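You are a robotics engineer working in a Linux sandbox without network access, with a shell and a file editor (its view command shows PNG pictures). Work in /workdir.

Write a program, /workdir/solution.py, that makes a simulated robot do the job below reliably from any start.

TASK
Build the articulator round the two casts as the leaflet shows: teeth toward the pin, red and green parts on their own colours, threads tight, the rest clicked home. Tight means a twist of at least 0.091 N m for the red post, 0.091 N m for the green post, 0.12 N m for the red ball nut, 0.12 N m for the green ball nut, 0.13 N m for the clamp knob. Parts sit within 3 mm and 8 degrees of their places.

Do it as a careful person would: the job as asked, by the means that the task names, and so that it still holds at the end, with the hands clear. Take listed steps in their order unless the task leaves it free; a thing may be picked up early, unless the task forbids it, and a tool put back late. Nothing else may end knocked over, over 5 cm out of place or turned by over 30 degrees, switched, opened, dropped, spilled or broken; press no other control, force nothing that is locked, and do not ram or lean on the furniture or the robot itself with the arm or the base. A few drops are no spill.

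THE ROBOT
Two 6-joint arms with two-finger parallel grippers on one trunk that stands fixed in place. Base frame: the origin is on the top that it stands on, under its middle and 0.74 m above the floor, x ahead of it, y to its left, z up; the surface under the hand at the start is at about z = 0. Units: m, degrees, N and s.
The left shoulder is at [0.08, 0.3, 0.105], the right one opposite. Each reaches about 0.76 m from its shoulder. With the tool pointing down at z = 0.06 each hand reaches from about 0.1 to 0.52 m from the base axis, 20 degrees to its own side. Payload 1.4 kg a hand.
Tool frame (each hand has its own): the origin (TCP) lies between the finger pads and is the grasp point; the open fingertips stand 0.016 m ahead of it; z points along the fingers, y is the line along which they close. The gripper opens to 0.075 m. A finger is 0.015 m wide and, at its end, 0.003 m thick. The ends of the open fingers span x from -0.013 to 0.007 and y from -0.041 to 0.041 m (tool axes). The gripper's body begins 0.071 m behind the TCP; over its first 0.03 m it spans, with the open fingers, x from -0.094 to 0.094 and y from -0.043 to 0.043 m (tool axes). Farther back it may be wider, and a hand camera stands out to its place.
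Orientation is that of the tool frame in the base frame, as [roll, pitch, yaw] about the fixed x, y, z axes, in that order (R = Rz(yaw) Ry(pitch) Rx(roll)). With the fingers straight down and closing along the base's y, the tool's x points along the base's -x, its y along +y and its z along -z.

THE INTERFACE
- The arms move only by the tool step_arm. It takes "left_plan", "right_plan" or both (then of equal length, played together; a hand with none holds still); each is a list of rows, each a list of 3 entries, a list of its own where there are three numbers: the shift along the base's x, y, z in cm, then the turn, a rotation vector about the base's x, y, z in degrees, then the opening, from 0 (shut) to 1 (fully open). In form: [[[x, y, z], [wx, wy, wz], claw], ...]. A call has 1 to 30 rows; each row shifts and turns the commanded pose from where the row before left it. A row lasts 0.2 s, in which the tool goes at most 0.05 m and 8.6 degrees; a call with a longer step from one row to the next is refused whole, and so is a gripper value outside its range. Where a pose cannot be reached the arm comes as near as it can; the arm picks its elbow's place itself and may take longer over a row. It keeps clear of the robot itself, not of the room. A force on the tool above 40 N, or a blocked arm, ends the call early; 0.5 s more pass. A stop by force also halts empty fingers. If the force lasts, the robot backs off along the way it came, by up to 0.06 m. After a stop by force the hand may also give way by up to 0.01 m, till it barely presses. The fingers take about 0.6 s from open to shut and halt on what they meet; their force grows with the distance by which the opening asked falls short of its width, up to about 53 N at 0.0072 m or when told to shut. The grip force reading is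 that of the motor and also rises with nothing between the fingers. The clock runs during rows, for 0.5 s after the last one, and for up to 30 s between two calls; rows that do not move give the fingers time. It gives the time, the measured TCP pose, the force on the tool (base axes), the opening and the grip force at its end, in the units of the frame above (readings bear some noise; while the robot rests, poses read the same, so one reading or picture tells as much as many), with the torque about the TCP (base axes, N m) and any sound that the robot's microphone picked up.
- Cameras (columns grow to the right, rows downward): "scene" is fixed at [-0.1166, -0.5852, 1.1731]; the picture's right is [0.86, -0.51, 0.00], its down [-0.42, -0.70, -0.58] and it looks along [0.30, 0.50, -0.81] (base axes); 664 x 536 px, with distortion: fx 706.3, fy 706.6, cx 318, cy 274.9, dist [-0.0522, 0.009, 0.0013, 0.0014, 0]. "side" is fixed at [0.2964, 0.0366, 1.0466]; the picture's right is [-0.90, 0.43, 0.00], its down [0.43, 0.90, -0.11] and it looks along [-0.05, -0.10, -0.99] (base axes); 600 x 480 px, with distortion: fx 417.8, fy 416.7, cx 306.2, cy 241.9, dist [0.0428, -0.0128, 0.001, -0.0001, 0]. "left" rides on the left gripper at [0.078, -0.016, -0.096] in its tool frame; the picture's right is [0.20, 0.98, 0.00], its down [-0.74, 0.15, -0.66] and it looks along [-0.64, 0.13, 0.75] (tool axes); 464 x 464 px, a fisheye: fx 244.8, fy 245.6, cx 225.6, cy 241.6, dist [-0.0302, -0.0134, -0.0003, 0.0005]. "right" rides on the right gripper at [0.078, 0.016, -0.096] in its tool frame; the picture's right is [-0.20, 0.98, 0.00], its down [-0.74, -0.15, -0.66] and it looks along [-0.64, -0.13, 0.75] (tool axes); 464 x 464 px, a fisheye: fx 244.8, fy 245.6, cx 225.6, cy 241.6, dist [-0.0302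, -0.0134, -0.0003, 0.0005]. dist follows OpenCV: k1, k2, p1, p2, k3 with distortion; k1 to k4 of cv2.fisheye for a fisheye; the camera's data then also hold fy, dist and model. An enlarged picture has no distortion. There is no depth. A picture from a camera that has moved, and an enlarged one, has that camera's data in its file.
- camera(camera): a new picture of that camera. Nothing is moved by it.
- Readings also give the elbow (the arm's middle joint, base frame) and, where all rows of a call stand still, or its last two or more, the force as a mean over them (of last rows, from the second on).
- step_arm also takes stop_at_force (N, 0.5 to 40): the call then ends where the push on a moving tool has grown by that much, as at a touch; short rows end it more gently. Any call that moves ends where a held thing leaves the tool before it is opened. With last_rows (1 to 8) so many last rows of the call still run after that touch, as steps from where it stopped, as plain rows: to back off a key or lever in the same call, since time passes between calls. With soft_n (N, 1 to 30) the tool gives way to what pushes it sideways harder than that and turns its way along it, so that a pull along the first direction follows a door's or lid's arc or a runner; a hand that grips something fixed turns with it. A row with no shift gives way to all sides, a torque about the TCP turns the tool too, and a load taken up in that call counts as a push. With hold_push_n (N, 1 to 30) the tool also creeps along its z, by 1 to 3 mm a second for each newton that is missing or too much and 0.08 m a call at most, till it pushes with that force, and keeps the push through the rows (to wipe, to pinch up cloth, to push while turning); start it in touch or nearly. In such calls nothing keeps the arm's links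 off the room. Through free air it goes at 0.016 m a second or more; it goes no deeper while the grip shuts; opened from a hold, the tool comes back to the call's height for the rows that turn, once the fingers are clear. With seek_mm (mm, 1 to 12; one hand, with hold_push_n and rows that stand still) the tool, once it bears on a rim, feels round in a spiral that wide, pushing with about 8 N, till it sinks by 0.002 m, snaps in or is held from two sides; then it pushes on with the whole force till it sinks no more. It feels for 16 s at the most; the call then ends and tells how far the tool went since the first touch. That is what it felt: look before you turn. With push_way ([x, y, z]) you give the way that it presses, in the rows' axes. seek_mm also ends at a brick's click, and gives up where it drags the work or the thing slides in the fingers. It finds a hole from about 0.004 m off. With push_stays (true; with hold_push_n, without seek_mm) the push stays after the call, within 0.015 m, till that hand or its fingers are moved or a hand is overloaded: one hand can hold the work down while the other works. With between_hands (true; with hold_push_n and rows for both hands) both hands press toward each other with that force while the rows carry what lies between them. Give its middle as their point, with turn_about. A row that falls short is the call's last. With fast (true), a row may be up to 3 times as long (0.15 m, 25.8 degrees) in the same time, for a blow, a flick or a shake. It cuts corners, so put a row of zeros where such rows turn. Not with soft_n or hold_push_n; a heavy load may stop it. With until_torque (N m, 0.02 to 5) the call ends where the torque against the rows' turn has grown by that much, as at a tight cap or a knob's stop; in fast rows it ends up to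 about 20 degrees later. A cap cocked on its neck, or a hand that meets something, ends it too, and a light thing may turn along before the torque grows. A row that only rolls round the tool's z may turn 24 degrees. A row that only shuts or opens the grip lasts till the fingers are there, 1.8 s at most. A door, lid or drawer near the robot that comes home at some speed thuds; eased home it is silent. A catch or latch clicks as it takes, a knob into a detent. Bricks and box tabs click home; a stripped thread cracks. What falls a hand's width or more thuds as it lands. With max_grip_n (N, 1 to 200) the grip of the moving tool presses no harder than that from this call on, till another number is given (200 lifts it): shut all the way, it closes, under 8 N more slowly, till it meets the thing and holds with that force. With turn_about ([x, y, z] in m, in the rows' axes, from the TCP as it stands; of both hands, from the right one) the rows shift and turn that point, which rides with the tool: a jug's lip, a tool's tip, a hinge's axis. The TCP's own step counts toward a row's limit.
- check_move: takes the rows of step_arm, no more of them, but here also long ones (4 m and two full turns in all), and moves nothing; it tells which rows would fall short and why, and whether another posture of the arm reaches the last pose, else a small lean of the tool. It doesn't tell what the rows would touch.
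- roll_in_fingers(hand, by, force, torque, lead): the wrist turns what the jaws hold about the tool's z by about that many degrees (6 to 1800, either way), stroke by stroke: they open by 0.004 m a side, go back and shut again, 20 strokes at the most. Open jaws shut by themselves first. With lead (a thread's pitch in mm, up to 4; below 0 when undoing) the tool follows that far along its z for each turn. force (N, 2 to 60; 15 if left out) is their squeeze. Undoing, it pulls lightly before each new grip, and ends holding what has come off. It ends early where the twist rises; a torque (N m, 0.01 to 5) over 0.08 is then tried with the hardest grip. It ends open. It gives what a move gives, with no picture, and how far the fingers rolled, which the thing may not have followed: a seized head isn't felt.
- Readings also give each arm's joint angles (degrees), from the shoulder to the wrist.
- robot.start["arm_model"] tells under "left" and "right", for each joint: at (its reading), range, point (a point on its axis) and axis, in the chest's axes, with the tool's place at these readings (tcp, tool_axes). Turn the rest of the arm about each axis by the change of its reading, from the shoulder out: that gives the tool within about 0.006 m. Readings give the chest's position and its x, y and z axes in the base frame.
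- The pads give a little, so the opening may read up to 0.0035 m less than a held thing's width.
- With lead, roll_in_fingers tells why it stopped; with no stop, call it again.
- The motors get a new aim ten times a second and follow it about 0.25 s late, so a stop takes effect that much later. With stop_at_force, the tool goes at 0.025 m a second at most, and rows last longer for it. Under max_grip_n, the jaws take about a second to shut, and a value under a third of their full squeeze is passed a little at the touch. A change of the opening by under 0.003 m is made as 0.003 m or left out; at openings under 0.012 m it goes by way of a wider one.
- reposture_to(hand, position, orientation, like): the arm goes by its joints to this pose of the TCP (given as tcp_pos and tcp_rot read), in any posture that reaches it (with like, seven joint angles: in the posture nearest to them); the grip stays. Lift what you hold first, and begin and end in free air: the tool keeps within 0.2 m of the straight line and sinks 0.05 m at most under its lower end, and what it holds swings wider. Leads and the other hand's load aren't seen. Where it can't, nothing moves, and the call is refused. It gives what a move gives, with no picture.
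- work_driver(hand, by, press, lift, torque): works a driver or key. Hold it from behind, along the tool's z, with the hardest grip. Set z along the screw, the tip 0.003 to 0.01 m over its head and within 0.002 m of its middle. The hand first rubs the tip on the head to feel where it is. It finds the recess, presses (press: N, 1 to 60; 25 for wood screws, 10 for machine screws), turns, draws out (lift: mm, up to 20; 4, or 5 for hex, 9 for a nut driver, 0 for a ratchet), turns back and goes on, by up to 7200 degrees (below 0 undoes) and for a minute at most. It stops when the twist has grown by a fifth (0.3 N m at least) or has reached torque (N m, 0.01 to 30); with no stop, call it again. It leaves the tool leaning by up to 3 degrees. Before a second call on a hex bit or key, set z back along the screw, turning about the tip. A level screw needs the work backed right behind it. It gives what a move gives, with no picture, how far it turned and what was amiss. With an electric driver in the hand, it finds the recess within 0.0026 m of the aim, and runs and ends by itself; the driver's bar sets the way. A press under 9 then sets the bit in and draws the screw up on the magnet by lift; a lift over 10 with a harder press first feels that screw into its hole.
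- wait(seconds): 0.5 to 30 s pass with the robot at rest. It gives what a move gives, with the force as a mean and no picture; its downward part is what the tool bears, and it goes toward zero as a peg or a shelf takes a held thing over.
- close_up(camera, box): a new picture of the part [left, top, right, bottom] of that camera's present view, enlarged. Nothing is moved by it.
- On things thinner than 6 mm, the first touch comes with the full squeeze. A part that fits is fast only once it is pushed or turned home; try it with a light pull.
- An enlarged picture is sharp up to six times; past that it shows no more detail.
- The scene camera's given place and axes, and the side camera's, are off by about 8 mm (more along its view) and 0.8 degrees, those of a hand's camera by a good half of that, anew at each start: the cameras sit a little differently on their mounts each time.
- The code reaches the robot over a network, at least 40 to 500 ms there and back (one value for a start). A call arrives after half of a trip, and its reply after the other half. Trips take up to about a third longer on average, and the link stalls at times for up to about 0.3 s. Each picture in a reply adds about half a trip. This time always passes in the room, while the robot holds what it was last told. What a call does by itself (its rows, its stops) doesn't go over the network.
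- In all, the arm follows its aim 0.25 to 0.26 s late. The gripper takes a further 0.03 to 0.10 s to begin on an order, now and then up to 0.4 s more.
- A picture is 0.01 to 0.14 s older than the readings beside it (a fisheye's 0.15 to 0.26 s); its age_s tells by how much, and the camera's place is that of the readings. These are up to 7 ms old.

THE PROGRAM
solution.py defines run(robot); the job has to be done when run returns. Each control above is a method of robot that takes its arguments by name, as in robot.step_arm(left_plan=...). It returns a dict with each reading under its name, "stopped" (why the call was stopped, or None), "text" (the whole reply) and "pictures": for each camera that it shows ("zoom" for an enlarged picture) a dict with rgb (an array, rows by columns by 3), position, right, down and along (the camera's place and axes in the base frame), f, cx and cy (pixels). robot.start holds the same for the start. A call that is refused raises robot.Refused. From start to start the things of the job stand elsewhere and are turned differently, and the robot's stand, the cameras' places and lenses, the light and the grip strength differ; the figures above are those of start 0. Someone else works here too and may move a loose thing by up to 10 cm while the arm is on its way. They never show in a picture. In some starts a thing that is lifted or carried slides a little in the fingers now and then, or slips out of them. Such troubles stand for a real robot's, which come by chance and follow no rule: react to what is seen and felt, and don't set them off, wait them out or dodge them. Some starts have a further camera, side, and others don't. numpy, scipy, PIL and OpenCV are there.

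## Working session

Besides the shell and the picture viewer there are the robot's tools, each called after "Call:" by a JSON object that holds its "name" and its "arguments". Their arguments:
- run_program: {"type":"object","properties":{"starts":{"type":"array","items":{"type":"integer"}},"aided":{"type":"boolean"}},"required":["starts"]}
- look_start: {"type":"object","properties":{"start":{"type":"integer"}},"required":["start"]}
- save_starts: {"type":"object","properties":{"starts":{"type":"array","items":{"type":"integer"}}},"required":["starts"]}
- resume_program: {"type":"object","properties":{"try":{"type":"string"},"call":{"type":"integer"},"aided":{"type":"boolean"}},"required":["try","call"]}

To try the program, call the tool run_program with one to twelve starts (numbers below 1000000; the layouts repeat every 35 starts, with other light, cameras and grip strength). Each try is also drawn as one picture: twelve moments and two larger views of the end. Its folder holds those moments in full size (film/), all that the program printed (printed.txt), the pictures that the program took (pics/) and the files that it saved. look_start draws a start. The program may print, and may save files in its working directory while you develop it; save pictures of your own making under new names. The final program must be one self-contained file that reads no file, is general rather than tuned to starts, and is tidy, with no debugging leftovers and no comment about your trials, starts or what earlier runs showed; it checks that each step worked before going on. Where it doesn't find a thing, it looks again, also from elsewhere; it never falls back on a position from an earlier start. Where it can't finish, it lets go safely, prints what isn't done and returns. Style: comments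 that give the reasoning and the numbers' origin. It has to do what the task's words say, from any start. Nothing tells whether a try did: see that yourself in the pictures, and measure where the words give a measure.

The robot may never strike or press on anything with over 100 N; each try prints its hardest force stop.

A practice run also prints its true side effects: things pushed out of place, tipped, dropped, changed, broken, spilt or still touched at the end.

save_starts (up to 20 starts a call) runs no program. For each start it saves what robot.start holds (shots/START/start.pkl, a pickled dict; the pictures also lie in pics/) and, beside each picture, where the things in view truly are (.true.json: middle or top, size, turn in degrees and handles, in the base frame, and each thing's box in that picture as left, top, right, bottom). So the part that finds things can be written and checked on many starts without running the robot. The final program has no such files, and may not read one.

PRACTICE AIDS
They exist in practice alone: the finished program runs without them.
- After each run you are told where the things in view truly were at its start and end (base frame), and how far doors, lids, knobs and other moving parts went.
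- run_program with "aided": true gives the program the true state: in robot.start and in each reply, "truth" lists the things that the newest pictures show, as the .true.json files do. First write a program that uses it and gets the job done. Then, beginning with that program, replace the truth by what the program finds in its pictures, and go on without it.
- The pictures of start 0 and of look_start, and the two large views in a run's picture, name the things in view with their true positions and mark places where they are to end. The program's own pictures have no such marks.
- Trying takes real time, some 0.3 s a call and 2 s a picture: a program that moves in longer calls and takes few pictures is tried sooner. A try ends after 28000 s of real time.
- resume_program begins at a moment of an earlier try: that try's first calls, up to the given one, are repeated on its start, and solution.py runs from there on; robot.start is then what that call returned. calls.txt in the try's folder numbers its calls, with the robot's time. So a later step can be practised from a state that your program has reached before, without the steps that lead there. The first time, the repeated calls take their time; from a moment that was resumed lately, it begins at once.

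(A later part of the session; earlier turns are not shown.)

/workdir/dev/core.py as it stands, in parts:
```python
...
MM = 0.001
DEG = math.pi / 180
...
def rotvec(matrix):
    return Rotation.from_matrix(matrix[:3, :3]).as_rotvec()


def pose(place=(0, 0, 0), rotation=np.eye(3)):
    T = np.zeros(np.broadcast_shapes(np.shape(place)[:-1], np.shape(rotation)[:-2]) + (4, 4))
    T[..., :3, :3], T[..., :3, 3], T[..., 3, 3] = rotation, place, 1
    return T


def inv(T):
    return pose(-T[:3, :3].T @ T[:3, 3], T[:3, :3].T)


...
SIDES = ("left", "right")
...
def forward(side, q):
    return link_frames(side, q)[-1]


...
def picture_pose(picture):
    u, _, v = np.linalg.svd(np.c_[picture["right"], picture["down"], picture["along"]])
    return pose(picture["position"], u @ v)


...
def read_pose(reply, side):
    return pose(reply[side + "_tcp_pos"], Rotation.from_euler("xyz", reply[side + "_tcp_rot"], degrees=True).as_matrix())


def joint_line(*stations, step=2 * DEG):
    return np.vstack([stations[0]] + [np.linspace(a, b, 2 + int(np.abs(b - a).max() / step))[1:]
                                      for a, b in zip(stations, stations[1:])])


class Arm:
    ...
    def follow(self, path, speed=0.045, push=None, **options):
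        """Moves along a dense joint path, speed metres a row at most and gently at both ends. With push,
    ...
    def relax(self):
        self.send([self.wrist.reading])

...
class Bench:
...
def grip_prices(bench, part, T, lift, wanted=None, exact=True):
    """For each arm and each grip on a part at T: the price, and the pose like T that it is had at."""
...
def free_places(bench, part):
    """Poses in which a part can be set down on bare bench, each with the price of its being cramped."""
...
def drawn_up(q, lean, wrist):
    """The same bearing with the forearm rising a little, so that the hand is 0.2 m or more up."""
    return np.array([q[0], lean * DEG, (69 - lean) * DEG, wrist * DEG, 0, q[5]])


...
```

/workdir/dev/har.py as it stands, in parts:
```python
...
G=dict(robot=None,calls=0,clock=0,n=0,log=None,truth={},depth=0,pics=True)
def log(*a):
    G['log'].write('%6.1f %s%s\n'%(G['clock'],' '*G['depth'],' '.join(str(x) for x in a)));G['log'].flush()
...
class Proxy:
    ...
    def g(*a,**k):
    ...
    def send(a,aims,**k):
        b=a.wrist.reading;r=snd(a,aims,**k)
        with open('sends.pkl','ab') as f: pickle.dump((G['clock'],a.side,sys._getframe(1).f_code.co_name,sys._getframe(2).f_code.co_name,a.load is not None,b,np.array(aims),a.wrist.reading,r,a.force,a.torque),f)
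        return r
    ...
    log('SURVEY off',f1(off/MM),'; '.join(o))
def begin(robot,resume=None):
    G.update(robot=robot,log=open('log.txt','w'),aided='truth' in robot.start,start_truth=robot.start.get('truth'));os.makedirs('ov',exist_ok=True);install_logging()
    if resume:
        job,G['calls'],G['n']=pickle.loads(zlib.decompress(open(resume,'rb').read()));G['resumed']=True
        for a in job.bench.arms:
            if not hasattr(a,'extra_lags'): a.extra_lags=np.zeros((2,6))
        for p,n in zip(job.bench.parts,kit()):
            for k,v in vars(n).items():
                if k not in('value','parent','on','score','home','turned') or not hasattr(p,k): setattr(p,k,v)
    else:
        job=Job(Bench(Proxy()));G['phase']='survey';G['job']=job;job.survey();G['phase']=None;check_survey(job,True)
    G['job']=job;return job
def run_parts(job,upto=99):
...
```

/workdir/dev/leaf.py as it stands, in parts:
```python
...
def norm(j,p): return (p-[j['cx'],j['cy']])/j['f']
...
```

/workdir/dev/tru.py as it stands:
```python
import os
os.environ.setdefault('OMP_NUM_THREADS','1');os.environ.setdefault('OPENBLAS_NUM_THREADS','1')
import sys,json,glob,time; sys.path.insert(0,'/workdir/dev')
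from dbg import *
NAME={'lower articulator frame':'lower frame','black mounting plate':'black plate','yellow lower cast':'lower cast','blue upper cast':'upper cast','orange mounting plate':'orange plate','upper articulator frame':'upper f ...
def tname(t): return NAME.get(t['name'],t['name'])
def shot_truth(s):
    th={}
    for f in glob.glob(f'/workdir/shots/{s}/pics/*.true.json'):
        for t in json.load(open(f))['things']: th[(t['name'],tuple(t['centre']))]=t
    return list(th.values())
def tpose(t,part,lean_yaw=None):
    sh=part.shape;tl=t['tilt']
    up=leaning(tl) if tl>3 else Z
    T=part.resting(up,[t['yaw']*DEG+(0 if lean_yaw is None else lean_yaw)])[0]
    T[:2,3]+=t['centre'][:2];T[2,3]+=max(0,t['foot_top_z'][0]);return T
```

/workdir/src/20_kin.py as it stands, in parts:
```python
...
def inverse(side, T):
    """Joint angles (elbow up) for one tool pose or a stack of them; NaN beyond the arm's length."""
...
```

View /workdir/tmp/m.png

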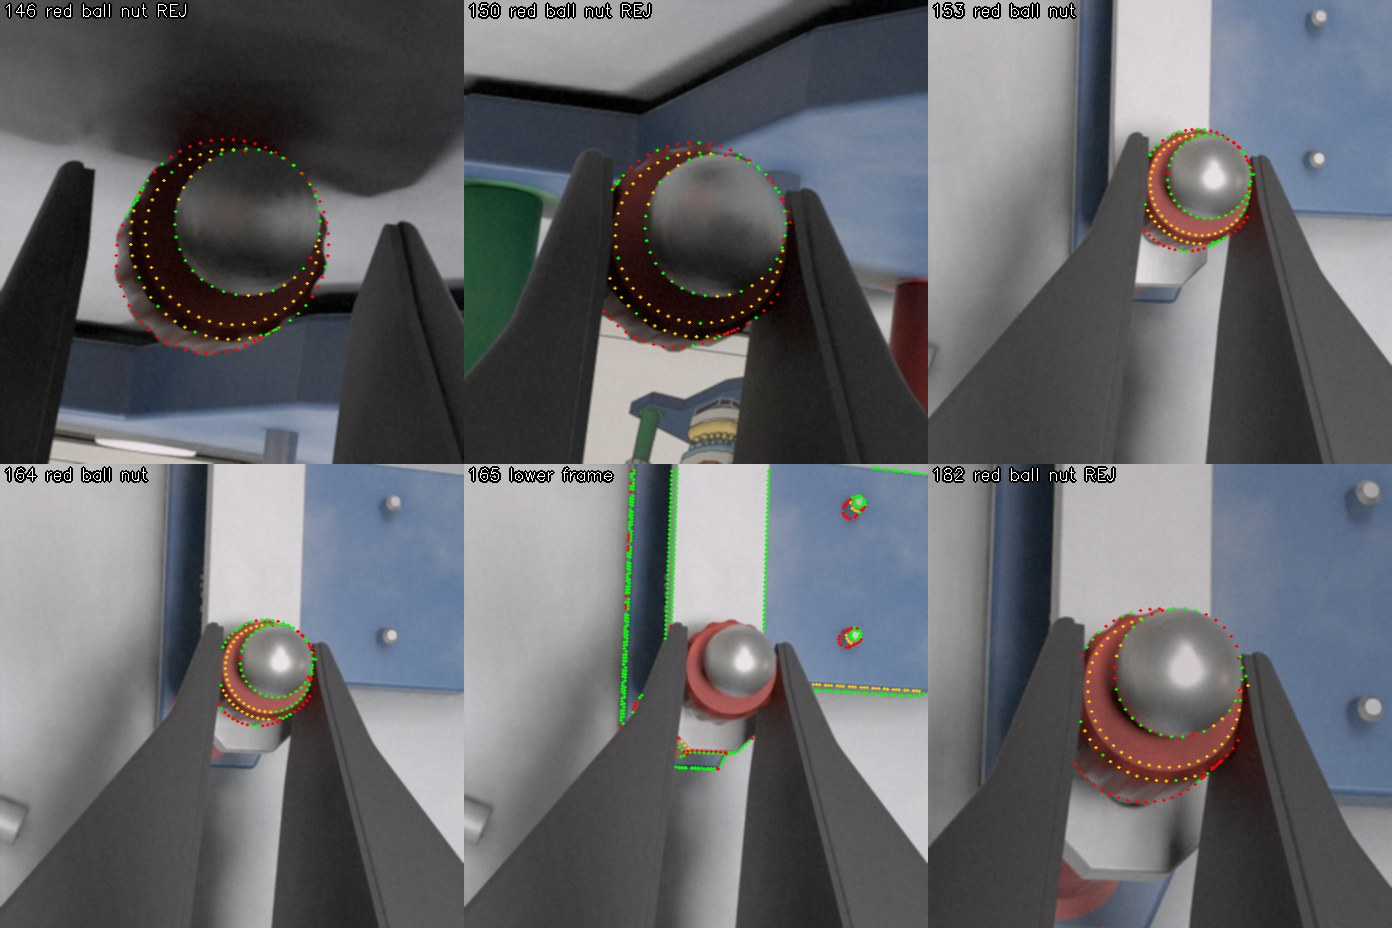

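```bash
cd /workdir/dev; cat > snd.py <<'E'
from core import *
import pickle,sys
np.set_printoptions(precision=2,suppress=True,linewidth=190,floatmode='fixed',sign=' ')
def load(run):
    f=open(f'/workdir/runs/{run}/sends.pkl','rb');o=[]
    while True:
        try:o.append(pickle.load(f))
        except EOFError: return o
if __name__=='__main__':
  for t,side,c1,c2,ld,b,aims,a,ok,F,M in load(sys.argv[1]):
    if float(sys.argv[2])<=t<=float(sys.argv[3]): print('%.1f'%t,c1[:6].ljust(6),len(aims),'lead',(aims[-1]-b)/DEG,'moved',(a-b)/DEG,F.round(0).astype(int))
E
python3 snd.py 024_start20 836 862
```

```text
836.2 follow 3 lead [ 0.75  1.91  2.98 -3.45  1.75 -0.01] moved [ 0.07  0.77  2.13 -2.66  0.26 -0.13] [ 0 -1  3]
837.8 follow 3 lead [ 0.79  1.35  2.77 -3.17  1.55  1.15] moved [ 0.09  0.39  1.51 -1.87  0.04  0.14] [ 0 -1  4]
839.1 creep  2 lead [ 0.00  0.00  0.00  0.95 -1.40 -0.81] moved [-0.16 -0.46  0.68  0.09 -0.27 -0.92] [-2  1 -1]
840.1 creep  2 lead [ 0.00  0.00  0.00  1.28 -1.39  1.49] moved [-0.10 -0.03  0.04  0.34 -0.44  0.06] [ 2  0 -1]
841.0 creep  2 lead [ 0.00  0.00  0.00  0.00  1.28  2.08] moved [-0.03  0.07 -0.13  0.17  0.06  0.56] [ 3 -1  0]
842.0 creep  2 lead [ 0.00  0.00  0.00 -0.88  1.40  0.00] moved [-0.01  0.02  0.05 -0.28  0.18 -0.13] [ 1  1  0]
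843.0 creep  2 lead [ 0.00  0.00  0.00  0.63  0.00  1.00] moved [ 0.01 -0.08  0.09  0.07 -0.08 -0.01] [ 1  0 -1]
843.8 relax  1 lead [ 0.00  0.00  0.00  0.00  0.00  0.00] moved [-0.01 -0.05  0.05 -0.08  0.01 -0.20] [ 3 -1 -1]
845.0 creep  2 lead [ 0.00  0.00  0.00 -1.00 -1.08  1.00] moved [ 0.05 -0.37  0.75 -0.53 -0.11  0.02] [-2  1 -1]
846.0 creep  2 lead [ 0.00  0.00  0.00  0.76 -1.09  1.18] moved [-0.03 -0.06  0.00  0.08 -0.20 -0.03] [ 0  0 -1]
847.0 creep  2 lead [ 0.00  0.00  0.00  0.91  1.19  1.44] moved [-0.03  0.05 -0.10  0.17  0.02  0.07] [ 2  0  0]
848.0 creep  2 lead [ 0.00  0.00  0.00  0.00  1.29  0.00] moved [ 0.00  0.01 -0.03  0.06  0.01 -0.04] [-1  1 -2]
849.0 creep  2 lead [ 0.00  0.00  0.00  0.00  1.39  0.97] moved [-0.00 -0.02  0.02 -0.04 -0.01  0.04] [-1 -1 -1]
849.7 relax  1 lead [ 0.00  0.00  0.00  0.00  0.00  0.00] moved [ 0.00 -0.00  0.02 -0.05  0.02 -0.23] [ 3  0 -1]
851.0 creep  2 lead [ 0.00  0.00  0.00 -0.91 -1.02  1.17] moved [ 0.02 -0.31  0.55 -0.33 -0.12  0.08] [-2  1 -1]
852.0 creep  2 lead [ 0.00  0.00  0.00  0.65  0.00  1.41] moved [ 0.01 -0.12  0.12 -0.11 -0.00 -0.14] [ 1  0 -1]
852.9 creep  2 lead [ 0.00  0.00  0.00  1.07  0.00  2.00] moved [ 0.01  0.02 -0.05  0.22 -0.04  0.62] [ 1 -1 -1]
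853.9 creep  2 lead [ 0.00  0.00  0.00  0.94  0.00 -0.77] moved [-0.02  0.05 -0.02  0.28  0.08 -0.88] [ 2  1  0]
855.0 creep  2 lead [ 0.00  0.00  0.00 -0.97 -0.94  1.49] moved [-0.02  0.06 -0.14 -0.30 -0.10  0.12] [ 2 -1  0]
855.8 relax  1 lead [ 0.00  0.00  0.00  0.00  0.00  0.00] moved [ 0.00  0.01  0.02 -0.23  0.07 -0.07] [ 1  0 -1]
857.0 creep  2 lead [ 0.00  0.00  0.00  0.68 -1.08  1.62] moved [ 0.01 -0.32  0.61  0.11 -0.20  0.45] [-4  2 -2]
858.0 creep  2 lead [ 0.00  0.00  0.00  0.70  0.00  1.56] moved [ 0.03 -0.04  0.02  0.24  0.07  0.61] [-1  0 -1]
859.0 creep  2 lead [ 0.00  0.00  0.00 -0.90 -0.96 -0.81] moved [-0.10 -0.08  0.19 -1.00 -0.05 -1.13] [ 3  0  0]
860.0 creep  2 lead [ 0.00  0.00  0.00  1.33  0.00  1.69] moved [-0.03  0.02 -0.06  0.07 -0.01  0.14] [ 5  0  0]
860.9 creep  2 lead [ 0.00  0.00  0.00  2.06  0.00  2.33] moved [ 0.04  0.02 -0.03  0.91  0.03  0.47] [ 3  0  0]
861.7 relax  1 lead [ 0.00  0.00  0.00  0.00  0.00  0.00] moved [-0.00  0.05 -0.06  0.01 -0.00 -0.00] [ 3  1 -1]
```

```bash
cd /workdir/dev; cat > gv.py <<'E'
from core import *
import pickle
np.set_printoptions(precision=3,suppress=True,linewidth=190)
for st in (0,3,6,13,20,21):
    S=pickle.load(open(f'../shots/{st}/start.pkl','rb'))
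    for side in SIDES:
        T=read_pose(S,side);G=inv(T)@picture_pose(S['pictures'][side]);print(st,side,G[:3,3]/MM,rotvec(G)/DEG,np.round(S['pictures'][side]['position'],6),np.round(S['pictures'][side]['right'],6))
E
python3 gv.py; ls ../runs/024_start20 ../runs/024_start20/pics | head -30; head -5 ../runs/024_start20/calls.txt
```

```text
0 left [ 77.636 -14.779 -96.395] [-34.382 -27.889  74.632] [0.321 0.28  0.201] [-0.213  0.977 -0.011]
0 right [ 78.647  16.375 -96.308] [-29.583 -36.177  96.692] [ 0.32  -0.278  0.222] [0.207 0.978 0.007]
3 left [ 77.709 -14.813 -96.484] [-34.348 -28.01   74.712] [0.321 0.28  0.21 ] [-0.211  0.977 -0.01 ]
3 right [ 78.946  16.471 -96.344] [-29.569 -36.301  96.829] [ 0.11  -0.612  0.213] [ 0.22   0.975 -0.003]
6 left [ 76.726 -16.255 -96.71 ] [-34.408 -27.949  74.681] [0.322 0.279 0.21 ] [-0.21   0.978 -0.009]
6 right [ 78.311  16.522 -96.357] [-29.532 -36.238  96.822] [ 0.11  -0.611  0.213] [ 0.22   0.976 -0.   ]
13 left [ 78.735 -17.933 -96.263] [-34.391 -28.039  74.686] [0.321 0.278 0.21 ] [-0.211  0.977 -0.008]
13 right [ 77.504  16.08  -96.305] [-29.594 -36.258  96.767] [ 0.323 -0.279  0.219] [0.207 0.978 0.009]
20 left [ 76.818 -15.917 -96.288] [-34.299 -28.068  74.653] [0.322 0.278 0.209] [-0.21   0.978 -0.013]
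20 right [ 78.178  16.914 -96.29 ] [-29.557 -36.33   96.797] [ 0.322 -0.277  0.219] [0.21  0.978 0.01 ]
21 left [ 79.218 -17.165 -96.519] [-34.328 -27.949  74.765] [0.32  0.276 0.211] [-0.21   0.978 -0.012]
21 right [ 77.878  15.644 -96.43 ] [-29.479 -36.237  96.943] [ 0.322 -0.279  0.22 ] [0.208 0.978 0.007]
../runs/024_start20:
calls.txt
ck_held.pkl
film
film.png
log.txt
ov
pics
printed.txt
sends.pkl
solution.py

../runs/024_start20/pics:
636_side.json
636_side.png
638_zoom.json
638_zoom.png
640_zoom.json
640_zoom.png
647_zoom.json
647_zoom.png
654_zoom.json
654_zoom.png
662_zoom.json
662_zoom.png
667_zoom.json
667_zoom.png
669_zoom.json
669_zoom.png
675_zoom.json
1 0.4 s close_up
2 5.3 s step_arm
3 5.3 s close_up
4 10.2 s step_arm
5 10.3 s camera
```

```bash
cd /workdir; cat runs/024_start20/pics/654_zoom.json; echo; cat runs/024_start20/pics/662_zoom.json; echo; cat start0/pics/000_left.json; grep -n "" runs/024_start20/calls.txt | sed -n 650,670p
```

```text
{"position": [0.4166, -0.2051, 0.1185], "right": [0.821, 0.5668, 0.0688], "down": [0.384, -0.6373, 0.6681], "along": [0.4225, -0.522, -0.741], "f": 1291.5, "cx": 260.4, "cy": 331.7, "age_s": 0.19}
{"position": [0.4171, -0.2047, 0.1188], "right": [0.825, 0.5611, 0.0668], "down": [0.3814, -0.6402, 0.6669], "along": [0.4169, -0.5248, -0.7422], "f": 1291.5, "cx": 260.4, "cy": 331.7, "age_s": 0.182}
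{"position": [0.321, 0.2799, 0.2011], "right": [-0.2131, 0.977, -0.0108], "down": [0.7439, 0.1694, 0.6465], "along": [0.6334, 0.1297, -0.7628], "f": 244.8, "cx": 225.6, "cy": 241.6, "fy": 245.6, "dist": [-0.0302, -0.0134, -0.0003, 0.0005], "model": "fisheye", "age_s": 0.239}650:650 826.5 s step_arm
651:651 827.4 s step_arm
652:652 829.2 s step_arm
653:653 829.3 s close_up
654:654 829.5 s close_up
655:655 834.5 s step_arm
656:656 834.6 s close_up
657:657 834.8 s close_up
658:658 836.2 s step_arm
659:659 836.2 s close_up
660:660 836.4 s close_up
661:661 837.8 s step_arm
662:662 837.9 s close_up
663:663 839.1 s step_arm
664:664 840.1 s step_arm
665:665 841.0 s step_arm
666:666 842.0 s step_arm
667:667 843.0 s step_arm
668:668 843.8 s step_arm
669:669 843.9 s close_up
670:670 845.0 s step_arm
```

```bash
cd /workdir/dev; cat > gv.py <<'E'
from core import *
import pickle,json,glob
from snd import load
np.set_printoptions(precision=2,suppress=True,linewidth=190)
for run in ('024_start20',):
    S=load(run);calls={int(l.split()[0]):float(l.split()[1]) for l in open(f'../runs/{run}/calls.txt') if l[0].isdigit()}
    out={s:[] for s in SIDES}
    for f in sorted(glob.glob(f'../runs/{run}/pics/*_zoom.json')):
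        n=int(f.split('/')[-1].split('_')[0]);P=picture_pose(json.load(open(f)));t=calls[n]
        c=[s for s in S if 0<=t-s[0]<0.35]
        if not c: continue
        s=c[-1];G=inv(forward(s[1],s[7]))@P
        if np.linalg.norm(G[:3,3])<.15: out[s[1]].append(np.r_[G[:3,3]/MM,rotvec(G)/DEG])
    for s in SIDES:
        a=np.array(out[s]);print(run,s,len(a),a.mean(0),a.std(0))
        print(a[::4])
E
python3 gv.py
```

```text
Traceback (most recent call last):
  File "/workdir/dev/gv.py", line 9, in <module>
    n=int(f.split('/')[-1].split('_')[0]);P=picture_pose(json.load(open(f)));t=calls[n]
                                                                               ~~~~~^^^
KeyError: 859
```

```bash
cd /workdir/dev; ls ../runs/024_start20/pics/*.json | wc -l; ls ../runs/024_start20/pics | grep json | tr '\n' ' ' | cut -c1-600; tail -2 ../runs/024_start20/calls.txt; sed -n 578,625p ../runs/024_start20/calls.txt | tr '\n' ';'; grep -c . ../runs/024_start20/calls.txt
```

```text
77
636_side.json 638_zoom.json 640_zoom.json 647_zoom.json 654_zoom.json 662_zoom.json 667_zoom.json 669_zoom.json 675_zoom.json 678_zoom.json 680_zoom.json 688_zoom.json 695_zoom.json 701_zoom.json 707_zoom.json 708_zoom.json 710_zoom.json 711_zoom.json 713_zoom.json 714_zoom.json 716_zoom.json 723_zoom.json 730_zoom.json 738_zoom.json 745_zoom.json 746_scene.json 747_side.json 749_scene.json 750_side.json 754_zoom.json 755_zoom.json 756_zoom.json 758_zoom.json 765_zoom.json 769_zoom.json 776_zoom.json 783_zoom.json 784_scene.json 785_side.json 787_scene.json 788_side.json 792_zoom.json 793_zoom
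851 1071.8 s reposture_to
852 1073.2 s step_arm
578 745.5 s step_arm;579 746.3 s step_arm;580 747.3 s step_arm;581 748.9 s step_arm;582 748.9 s close_up;583 749.3 s camera;584 749.4 s camera;585 756.3 s step_arm;586 756.4 s close_up;587 758.3 s step_arm;588 758.3 s close_up;589 759.4 s step_arm;590 760.4 s step_arm;591 761.4 s step_arm;592 762.3 s step_arm;593 763.3 s step_arm;594 764.1 s step_arm;595 764.1 s close_up;596 765.2 s step_arm;597 766.2 s step_arm;598 767.2 s step_arm;599 768.2 s step_arm;600 769.1 s step_arm;601 769.9 s step_arm;602 770.0 s close_up;603 771.0 s step_arm;604 772.0 s step_arm;605 773.0 s step_arm;606 774.0 s step_arm;607 775.0 s step_arm;608 775.7 s step_arm;609 775.8 s close_up;610 776.9 s step_arm;611 777.6 s step_arm;612 778.6 s step_arm;613 780.5 s step_arm;614 780.6 s close_up;615 785.6 s step_arm;616 785.6 s close_up;617 787.5 s step_arm;618 789.3 s step_arm;619 790.1 s step_arm;620 791.0 s step_arm;621 792.6 s step_arm;622 792.7 s close_up;623 799.1 s step_arm;624 805.1 s step_arm;625 805.2 s close_up;852
```

```bash
cd /workdir; cat > solution.py <<'E'
import sys; sys.path.insert(0,'/workdir/dev')
from har import *
def run(robot):
    G.update(robot=robot,log=open('log.txt','w'),aided=False);B=Bench(Proxy())
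    def cmp(tag,arm,r,pic):
        T=read_pose(r,arm.side);Gv=inv(T)@picture_pose(pic);j=np.array(r[arm.side+'_joint angles']);
        log(tag,arm.side,(Gv[:3,3]/MM).round(2),(rotvec(Gv)/DEG).round(2),(inverse(arm.side,T)/DEG).round(2),j)
    for arm in B.arms:
        cmp('start',arm,robot.start,robot.start['pictures'][arm.side])
        for k in range(4):
            arm.relax();p=robot.close_up(camera=arm.side,box=[100,100,300,300]);cmp('still',arm,arm.reply,p['pictures']['zoom'])
            arm.send([inverse(arm.side,arm.aim)]*2);p=robot.close_up(camera=arm.side,box=[100,100,300,300]);cmp('again',arm,arm.reply,p['pictures']['zoom'])
            arm.follow(joint_line(arm.wrist.q,drawn_up(arm.wrist.q+np.array([0.2*(1 if arm.side=='left' else -1),0,0,0,0,.4]),15-8*k,83-10*k)))
            p=robot.close_up(camera=arm.side,box=[100,100,300,300]);cmp('moved',arm,arm.reply,p['pictures']['zoom'])
    log(list(p.keys()),p['text'])
E
```

```text
(no output)
```

Call:
{"name": "run_program", "arguments": {"starts": [20]}}

```text
start 20: the program ran to its end; ended at 36 s after 48 calls; force stops 0; side effects: none; picture: runs/025_start20/film.png
truly, at the start (base frame, m): lower articulator frame middle [0.218, -0.023, 0.014], turned -98.0 degrees; black mounting plate middle [0.148, 0.153, 0.007], turned 148.0 degrees; yellow lower cast middle [-0.014, 0.152, 0.017], turned -15.0 degrees; blue upper cast middle [0.24, -0.185, 0.021], turned 109.0 degrees; orange mounting plate middle [0.054, -0.137, 0.015], turned 156.0 degrees; cross bar middle [0.405, -0.06, 0.004], turned -12.0 degrees; upper articulator frame middle [0.337, 0.158, 0.01], turned -6.0 degrees; guide pin middle [0.364, -0.304, 0.061], turned -90.0 degrees; pin table middle [0.393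, -0.031, 0.005], turned -119.0 degrees; red post middle [0.364, -0.136, 0.05], turned -90.0 degrees; green post middle [0.364, -0.178, 0.05], turned -90.0 degrees; red ball nut middle [0.459, -0.264, 0.009], turned 139.0 degrees; green ball nut middle [0.436, -0.171, 0.009], turned -177.0 degrees; clamp knob middle [0.151, -0.251, 0.007], turned 129.0 degrees; joint cap middle [0.238, -0.259, 0.006], turned 161.0 degrees; joint cap middle [0.406, -0.101, 0.006], turned 59.0 degrees
truly, at the end (base frame, m): lower articulator frame middle [0.218, -0.023, 0.014], turned -98.0 degrees; black mounting plate middle [0.148, 0.153, 0.007], turned 148.0 degrees; yellow lower cast middle [-0.014, 0.152, 0.017], turned -15.0 degrees; blue upper cast middle [0.24, -0.185, 0.021], turned 109.0 degrees; orange mounting plate middle [0.054, -0.137, 0.015], turned 156.0 degrees; cross bar middle [0.405, -0.06, 0.004], turned -12.0 degrees; upper articulator frame middle [0.337, 0.158, 0.01], turned -6.0 degrees; guide pin middle [0.364, -0.304, 0.061], turned -90.0 degrees; pin table middle [0.393, -0.031, 0.005], turned -119.0 degrees; red post middle [0.364, -0.136, 0.05], turned -90.0 degrees; green post middle [0.364, -0.178, 0.05], turned -90.0 degrees; red ball nut middle [0.459, -0.264, 0.009], turned 139.0 degrees; green ball nut middle [0.436, -0.171, 0.009], turned -177.0 degrees; clamp knob middle [0.151, -0.251, 0.007], turned 129.0 degrees; joint cap middle [0.238, -0.259, 0.006], turned 161.0 degrees; joint cap middle [0.406, -0.101, 0.006], turned 59.0 degrees
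```

```bash
cd /workdir; sed 's/  */ /g' runs/025_start20/log.txt | cut -c1-200
```

```text
 0.0 start left [ 76.82 -15.92 -96.29] [-34.3 -28.07 74.65] [-0.65 25.05 76.97 78.56 0.81 -1.05] [ 0.6 25. 0. 77. 78.5 89.2 1. ]
 1.1 still left [ 76.69 -15.95 -96.39] [-34.31 -28.07 74.59] [-0.71 25.05 76.99 78.54 0.81 -1.01] [ 0.7 25. 0. 77. 78.5 89.1 1. ]
 2.2 again left [ 76.69 -15.95 -96.39] [-34.31 -28.07 74.59] [-0.71 25.05 76.99 78.54 0.81 -1.01] [ 0.7 25. 0. 77. 78.5 89.1 1. ]
 4.7 moved left [ 76.91 -15.89 -95.66] [-34.28 -28.04 74.63] [10.82 14.95 54.26 82.93 -0.23 21.98] [-10.8 15. 0. 54.2 83. 90.2 -22. ]
 5.5 still left [ 76.99 -15.95 -95.66] [-34.34 -28.01 74.57] [10.74 15.02 54.28 82.97 -0.17 22.01] [-10.8 15.1 0. 54.2 83. 90.1 -22. ]
 6.6 again left [ 77.01 -15.85 -95.65] [-34.34 -28.01 74.57] [10.72 15.01 54.28 82.97 -0.18 22. ] [-10.8 15.1 0. 54.2 83. 90.1 -22. ]
 8.9 moved left [ 77.22 -15.88 -95.63] [-34.37 -27.96 74.69] [22.31 7.17 62.39 72.48 0.38 44.82] [-22.3 7.1 0. 62.5 72.5 89.7 -44.8]
 9.8 still left [ 77.13 -16.16 -95.77] [-34.36 -27.99 74.59] [22.19 7.21 62.39 72.49 0.17 44.9 ] [-22.2 7.2 0. 62.4 72.5 89.8 -44.9]
 10.9 again left [ 77.08 -16.11 -95.85] [-34.35 -27.98 74.59] [22.19 7.19 62.44 72.46 0.17 44.9 ] [-22.2 7.2 0. 62.4 72.5 89.8 -44.9]
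 13.1 moved left [ 77.02 -15.5 -95.3 ] [-34.38 -28.01 74.64] [33.41 -0.75 70.01 62.62 -0.29 67.45] [-33.4 -0.8 0. 70. 62.7 90.3 -67.5]
 14.0 still left [ 77.13 -15.66 -95.47] [-34.39 -28.04 74.61] [33.34 -0.7 70.05 62.63 -0.23 67.47] [-33.3 -0.7 0. 70. 62.7 90.2 -67.5]
 15.1 again left [ 77.13 -15.66 -95.47] [-34.39 -28.04 74.61] [33.34 -0.7 70.05 62.63 -0.23 67.47] [-33.3 -0.7 0. 70. 62.7 90.2 -67.5]
 17.4 moved left [ 77.25 -15.42 -95.8 ] [-34.29 -27.97 74.63] [44.69 -8.94 78.38 52.47 0.23 90.38] [-44.6 -8.9 0. 78.3 52.5 89.9 -90.4]
 17.4 start right [ 78.18 16.91 -96.29] [-29.56 -36.33 96.8 ] [ 0.6 25.93 73.66 81.5 -0.82 1. ] [ 0.6 25.9 0. 73.7 81.4 89.1 1. ]
 18.3 still right [ 78.18 16.98 -96.16] [-29.51 -36.39 96.73] [ 0.6 25.92 73.66 81.5 -0.92 1. ] [ 0.6 25.9 0. 73.7 81.4 89.1 1. ]
 19.4 again right [ 78.18 16.98 -96.16] [-29.51 -36.39 96.74] [ 0.6 25.92 73.66 81.5 -0.92 1. ] [ 0.6 25.9 0. 73.7 81.4 89.1 1. ]
 22.4 moved right [ 78.31 16.51 -96.64] [-29.64 -36.27 96.72] [-10.85 15.38 53.83 83.18 0.2 24.15] [-10.9 15.4 0. 53.7 83.2 90.2 24.1]
 23.3 still right [ 78.52 16.57 -96.4 ] [-29.63 -36.22 96.72] [-10.75 15.25 53.86 83.15 0.15 24.12] [-10.8 15.2 0. 53.9 83.1 90.1 24.1]
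 24.4 again right [ 78.47 16.68 -96.35] [-29.59 -36.3 96.78] [-10.74 15.26 53.87 83.12 0.11 24.04] [-10.8 15.2 0. 53.9 83.1 90.1 24.1]
 27.1 moved right [ 78.6 16.87 -96.2 ] [-29.67 -36.31 96.85] [-22.45 6.9 62.75 72.3 -0.46 46.93] [-22.4 7. 0. 62.7 72.3 89.6 47. ]
 28.0 still right [ 78.77 16.18 -96.24] [-29.59 -36.26 96.75] [-22.25 6.95 62.74 72.12 -0.29 47.11] [-22.3 6.9 0. 62.8 72.1 89.7 47.1]
 29.0 again right [ 78.82 16.38 -96.15] [-29.57 -36.31 96.77] [-22.35 6.95 62.74 72.12 -0.35 47.03] [-22.3 6.9 0. 62.8 72.1 89.7 47.1]
 31.7 moved right [ 78.62 16.55 -96.39] [-29.59 -36.18 96.87] [-33.57 -0.97 70.3 62.46 0.29 70.09] [-33.6 -1. 0. 70.3 62.5 90.3 70.1]
 32.6 still right [ 78.57 16.13 -96.41] [-29.64 -36.19 96.85] [-33.43 -0.92 70.34 62.49 0.21 70.11] [-33.4 -0.9 0. 70.4 62.4 90.2 70.1]
 33.7 again right [ 78.63 16.06 -96.51] [-29.63 -36.2 96.86] [-33.47 -0.9 70.32 62.49 0.19 70.09] [-33.5 -0.9 0. 70.4 62.4 90.2 70.1]
 36.2 moved right [ 78.46 15.75 -96.4 ] [-29.54 -36.16 96.79] [-45.01 -8.8 77.98 52.69 -0.45 92.78] [-45. -8.7 0. 77.9 52.7 89.5 92.7]
 36.2 ['stopped', 'text', '1.83 times; it has an f, cx and cy of its own', 'pictures'] 1.83 times; it has an f, cx and cy of its own
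```

```bash
cd /workdir/dev; cat > ck.py <<'E'
from har import *
np.set_printoptions(precision=2,suppress=True,linewidth=190)
def load(path):
    job,_,_=pickle.loads(zlib.decompress(open('/workdir/runs/'+path+'.pkl','rb').read()));patch(job);return job
E
python3 - <<'E'
s=open('/workdir/dev/har.py').read()
a=s.index("        for a in job.bench.arms:\n            if not hasattr(a,'extra_lags')");b=s.index("    else:\n        job=Job(")
s=s[:a]+"        patch(job)\n"+s[b:]
s=s.replace("def begin(robot",'''def patch(job):
    for a in job.bench.arms:
        if not hasattr(a,'extra_lags'): a.extra_lags=np.zeros((2,6))
    for p,n in zip(job.bench.parts,kit()):
        for k,v in vars(n).items():
            if k not in('value','parent','on','score','home','turned') or not hasattr(p,k): setattr(p,k,v)
def begin(robot''')
open('/workdir/dev/har.py','w').write(s)
E
cat > t1.py <<'E'
from ck import *
job=load('022_start20/ck_04');B=job.bench
for k in (4,15-1):
  p=B.parts[k];print(p.name)
  start,_=grip_prices(B,p,p.T,DRAW);g=p.grips
  tilt=np.degrees(np.arccos(-g.pose[:,2,2].clip(-1,1)));sg=np.sign(g.pose[:,2,0])
  for T,price in free_places(B,p)[:18]:
    if T[2,2]>.9:
        st,_=grip_prices(B,p,T,DRAW);print(T[:3,3],price)
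        for a in range(2):
            print(a,{int(t):round(float(st[a][np.round(tilt*sg)==t].min()),1) for t in np.unique(np.round(tilt*sg)) if np.isfinite(st[a][np.round(tilt*sg)==t].min())})
  for a in range(2):
    print('start',a,{int(t):round(float(start[a][np.round(tilt*sg)==t].min()),1) for t in np.unique(np.round(tilt*sg)) if np.isfinite(start[a][np.round(tilt*sg)==t].min())})
E
python3 t1.py
```

```text
red ball nut
[0.24 0.07 0.  ] 1.0
0 {-45: 2.1, -38: 0.8, -30: 0.5, -23: 0.3, -15: 0.1, -8: 0.0, 0: 0.0, 8: 0.0, 15: 0.1, 23: 0.3, 30: 0.6}
1 {-45: 2.4, -38: 1.1, -30: 0.8, -23: 0.6, -15: 0.4, -8: 0.3, 0: 0.3, 8: 0.3, 15: 0.5, 23: 0.6, 30: 0.9}
[ 0.33 -0.07  0.  ] 1.0
0 {-45: 2.9, -38: 1.5, -30: 1.2, -23: 1.0, -15: 0.9, -8: 0.9, 0: 0.7, 8: 0.7, 15: 0.8, 23: 0.9, 30: 1.2}
1 {-38: 1.0, -30: 0.6, -23: 0.4, -15: 0.4, -8: 0.5, 0: 0.1, 8: 0.1, 15: 0.2, 23: 0.4, 30: 0.7}
start 0 {}
start 1 {52: 1.0, 60: 0.7, 68: 0.5, 75: 0.9, 82: 0.8, 90: 0.4, 98: 0.5, 105: 2.4}
support pin
[0.24 0.07 0.  ] 1.0
0 {-52: 3.1, -45: 1.2, -38: 0.7, -30: 0.5, -23: 0.3, -15: 0.1, -8: 0.0, 0: 0.0, 8: 0.0, 15: 0.1, 23: 0.3, 30: 0.5, 38: 0.9, 45: 1.8}
1 {-52: 3.5, -45: 1.4, -38: 1.0, -30: 0.7, -23: 0.5, -15: 0.4, -8: 0.3, 0: 0.3, 8: 0.3, 15: 0.5, 23: 0.6, 30: 0.9, 38: 1.2, 45: 2.1}
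[ 0.18 -0.11  0.  ] 1.0
0 {-52: 3.4, -45: 1.3, -38: 1.0, -30: 0.8, -23: 0.6, -15: 0.5, -8: 0.4, 0: 0.4, 8: 0.4, 15: 0.5, 23: 0.7, 30: 0.9, 38: 1.5, 45: 4.9}
1 {-52: 3.6, -45: 1.5, -38: 0.9, -30: 0.6, -23: 0.4, -15: 0.2, -8: 0.2, 0: 0.1, 8: 0.2, 15: 0.2, 23: 0.4, 30: 0.6, 38: 1.0}
start 0 {-112: 1.9, -105: 0.5, -98: 0.4, -90: 0.3}
start 1 {-112: 2.1, -105: 0.7, -98: 0.5, -90: 0.5, -82: 0.5, -75: 2.4, 60: 3.0, 68: 0.8, 75: 1.9}
```

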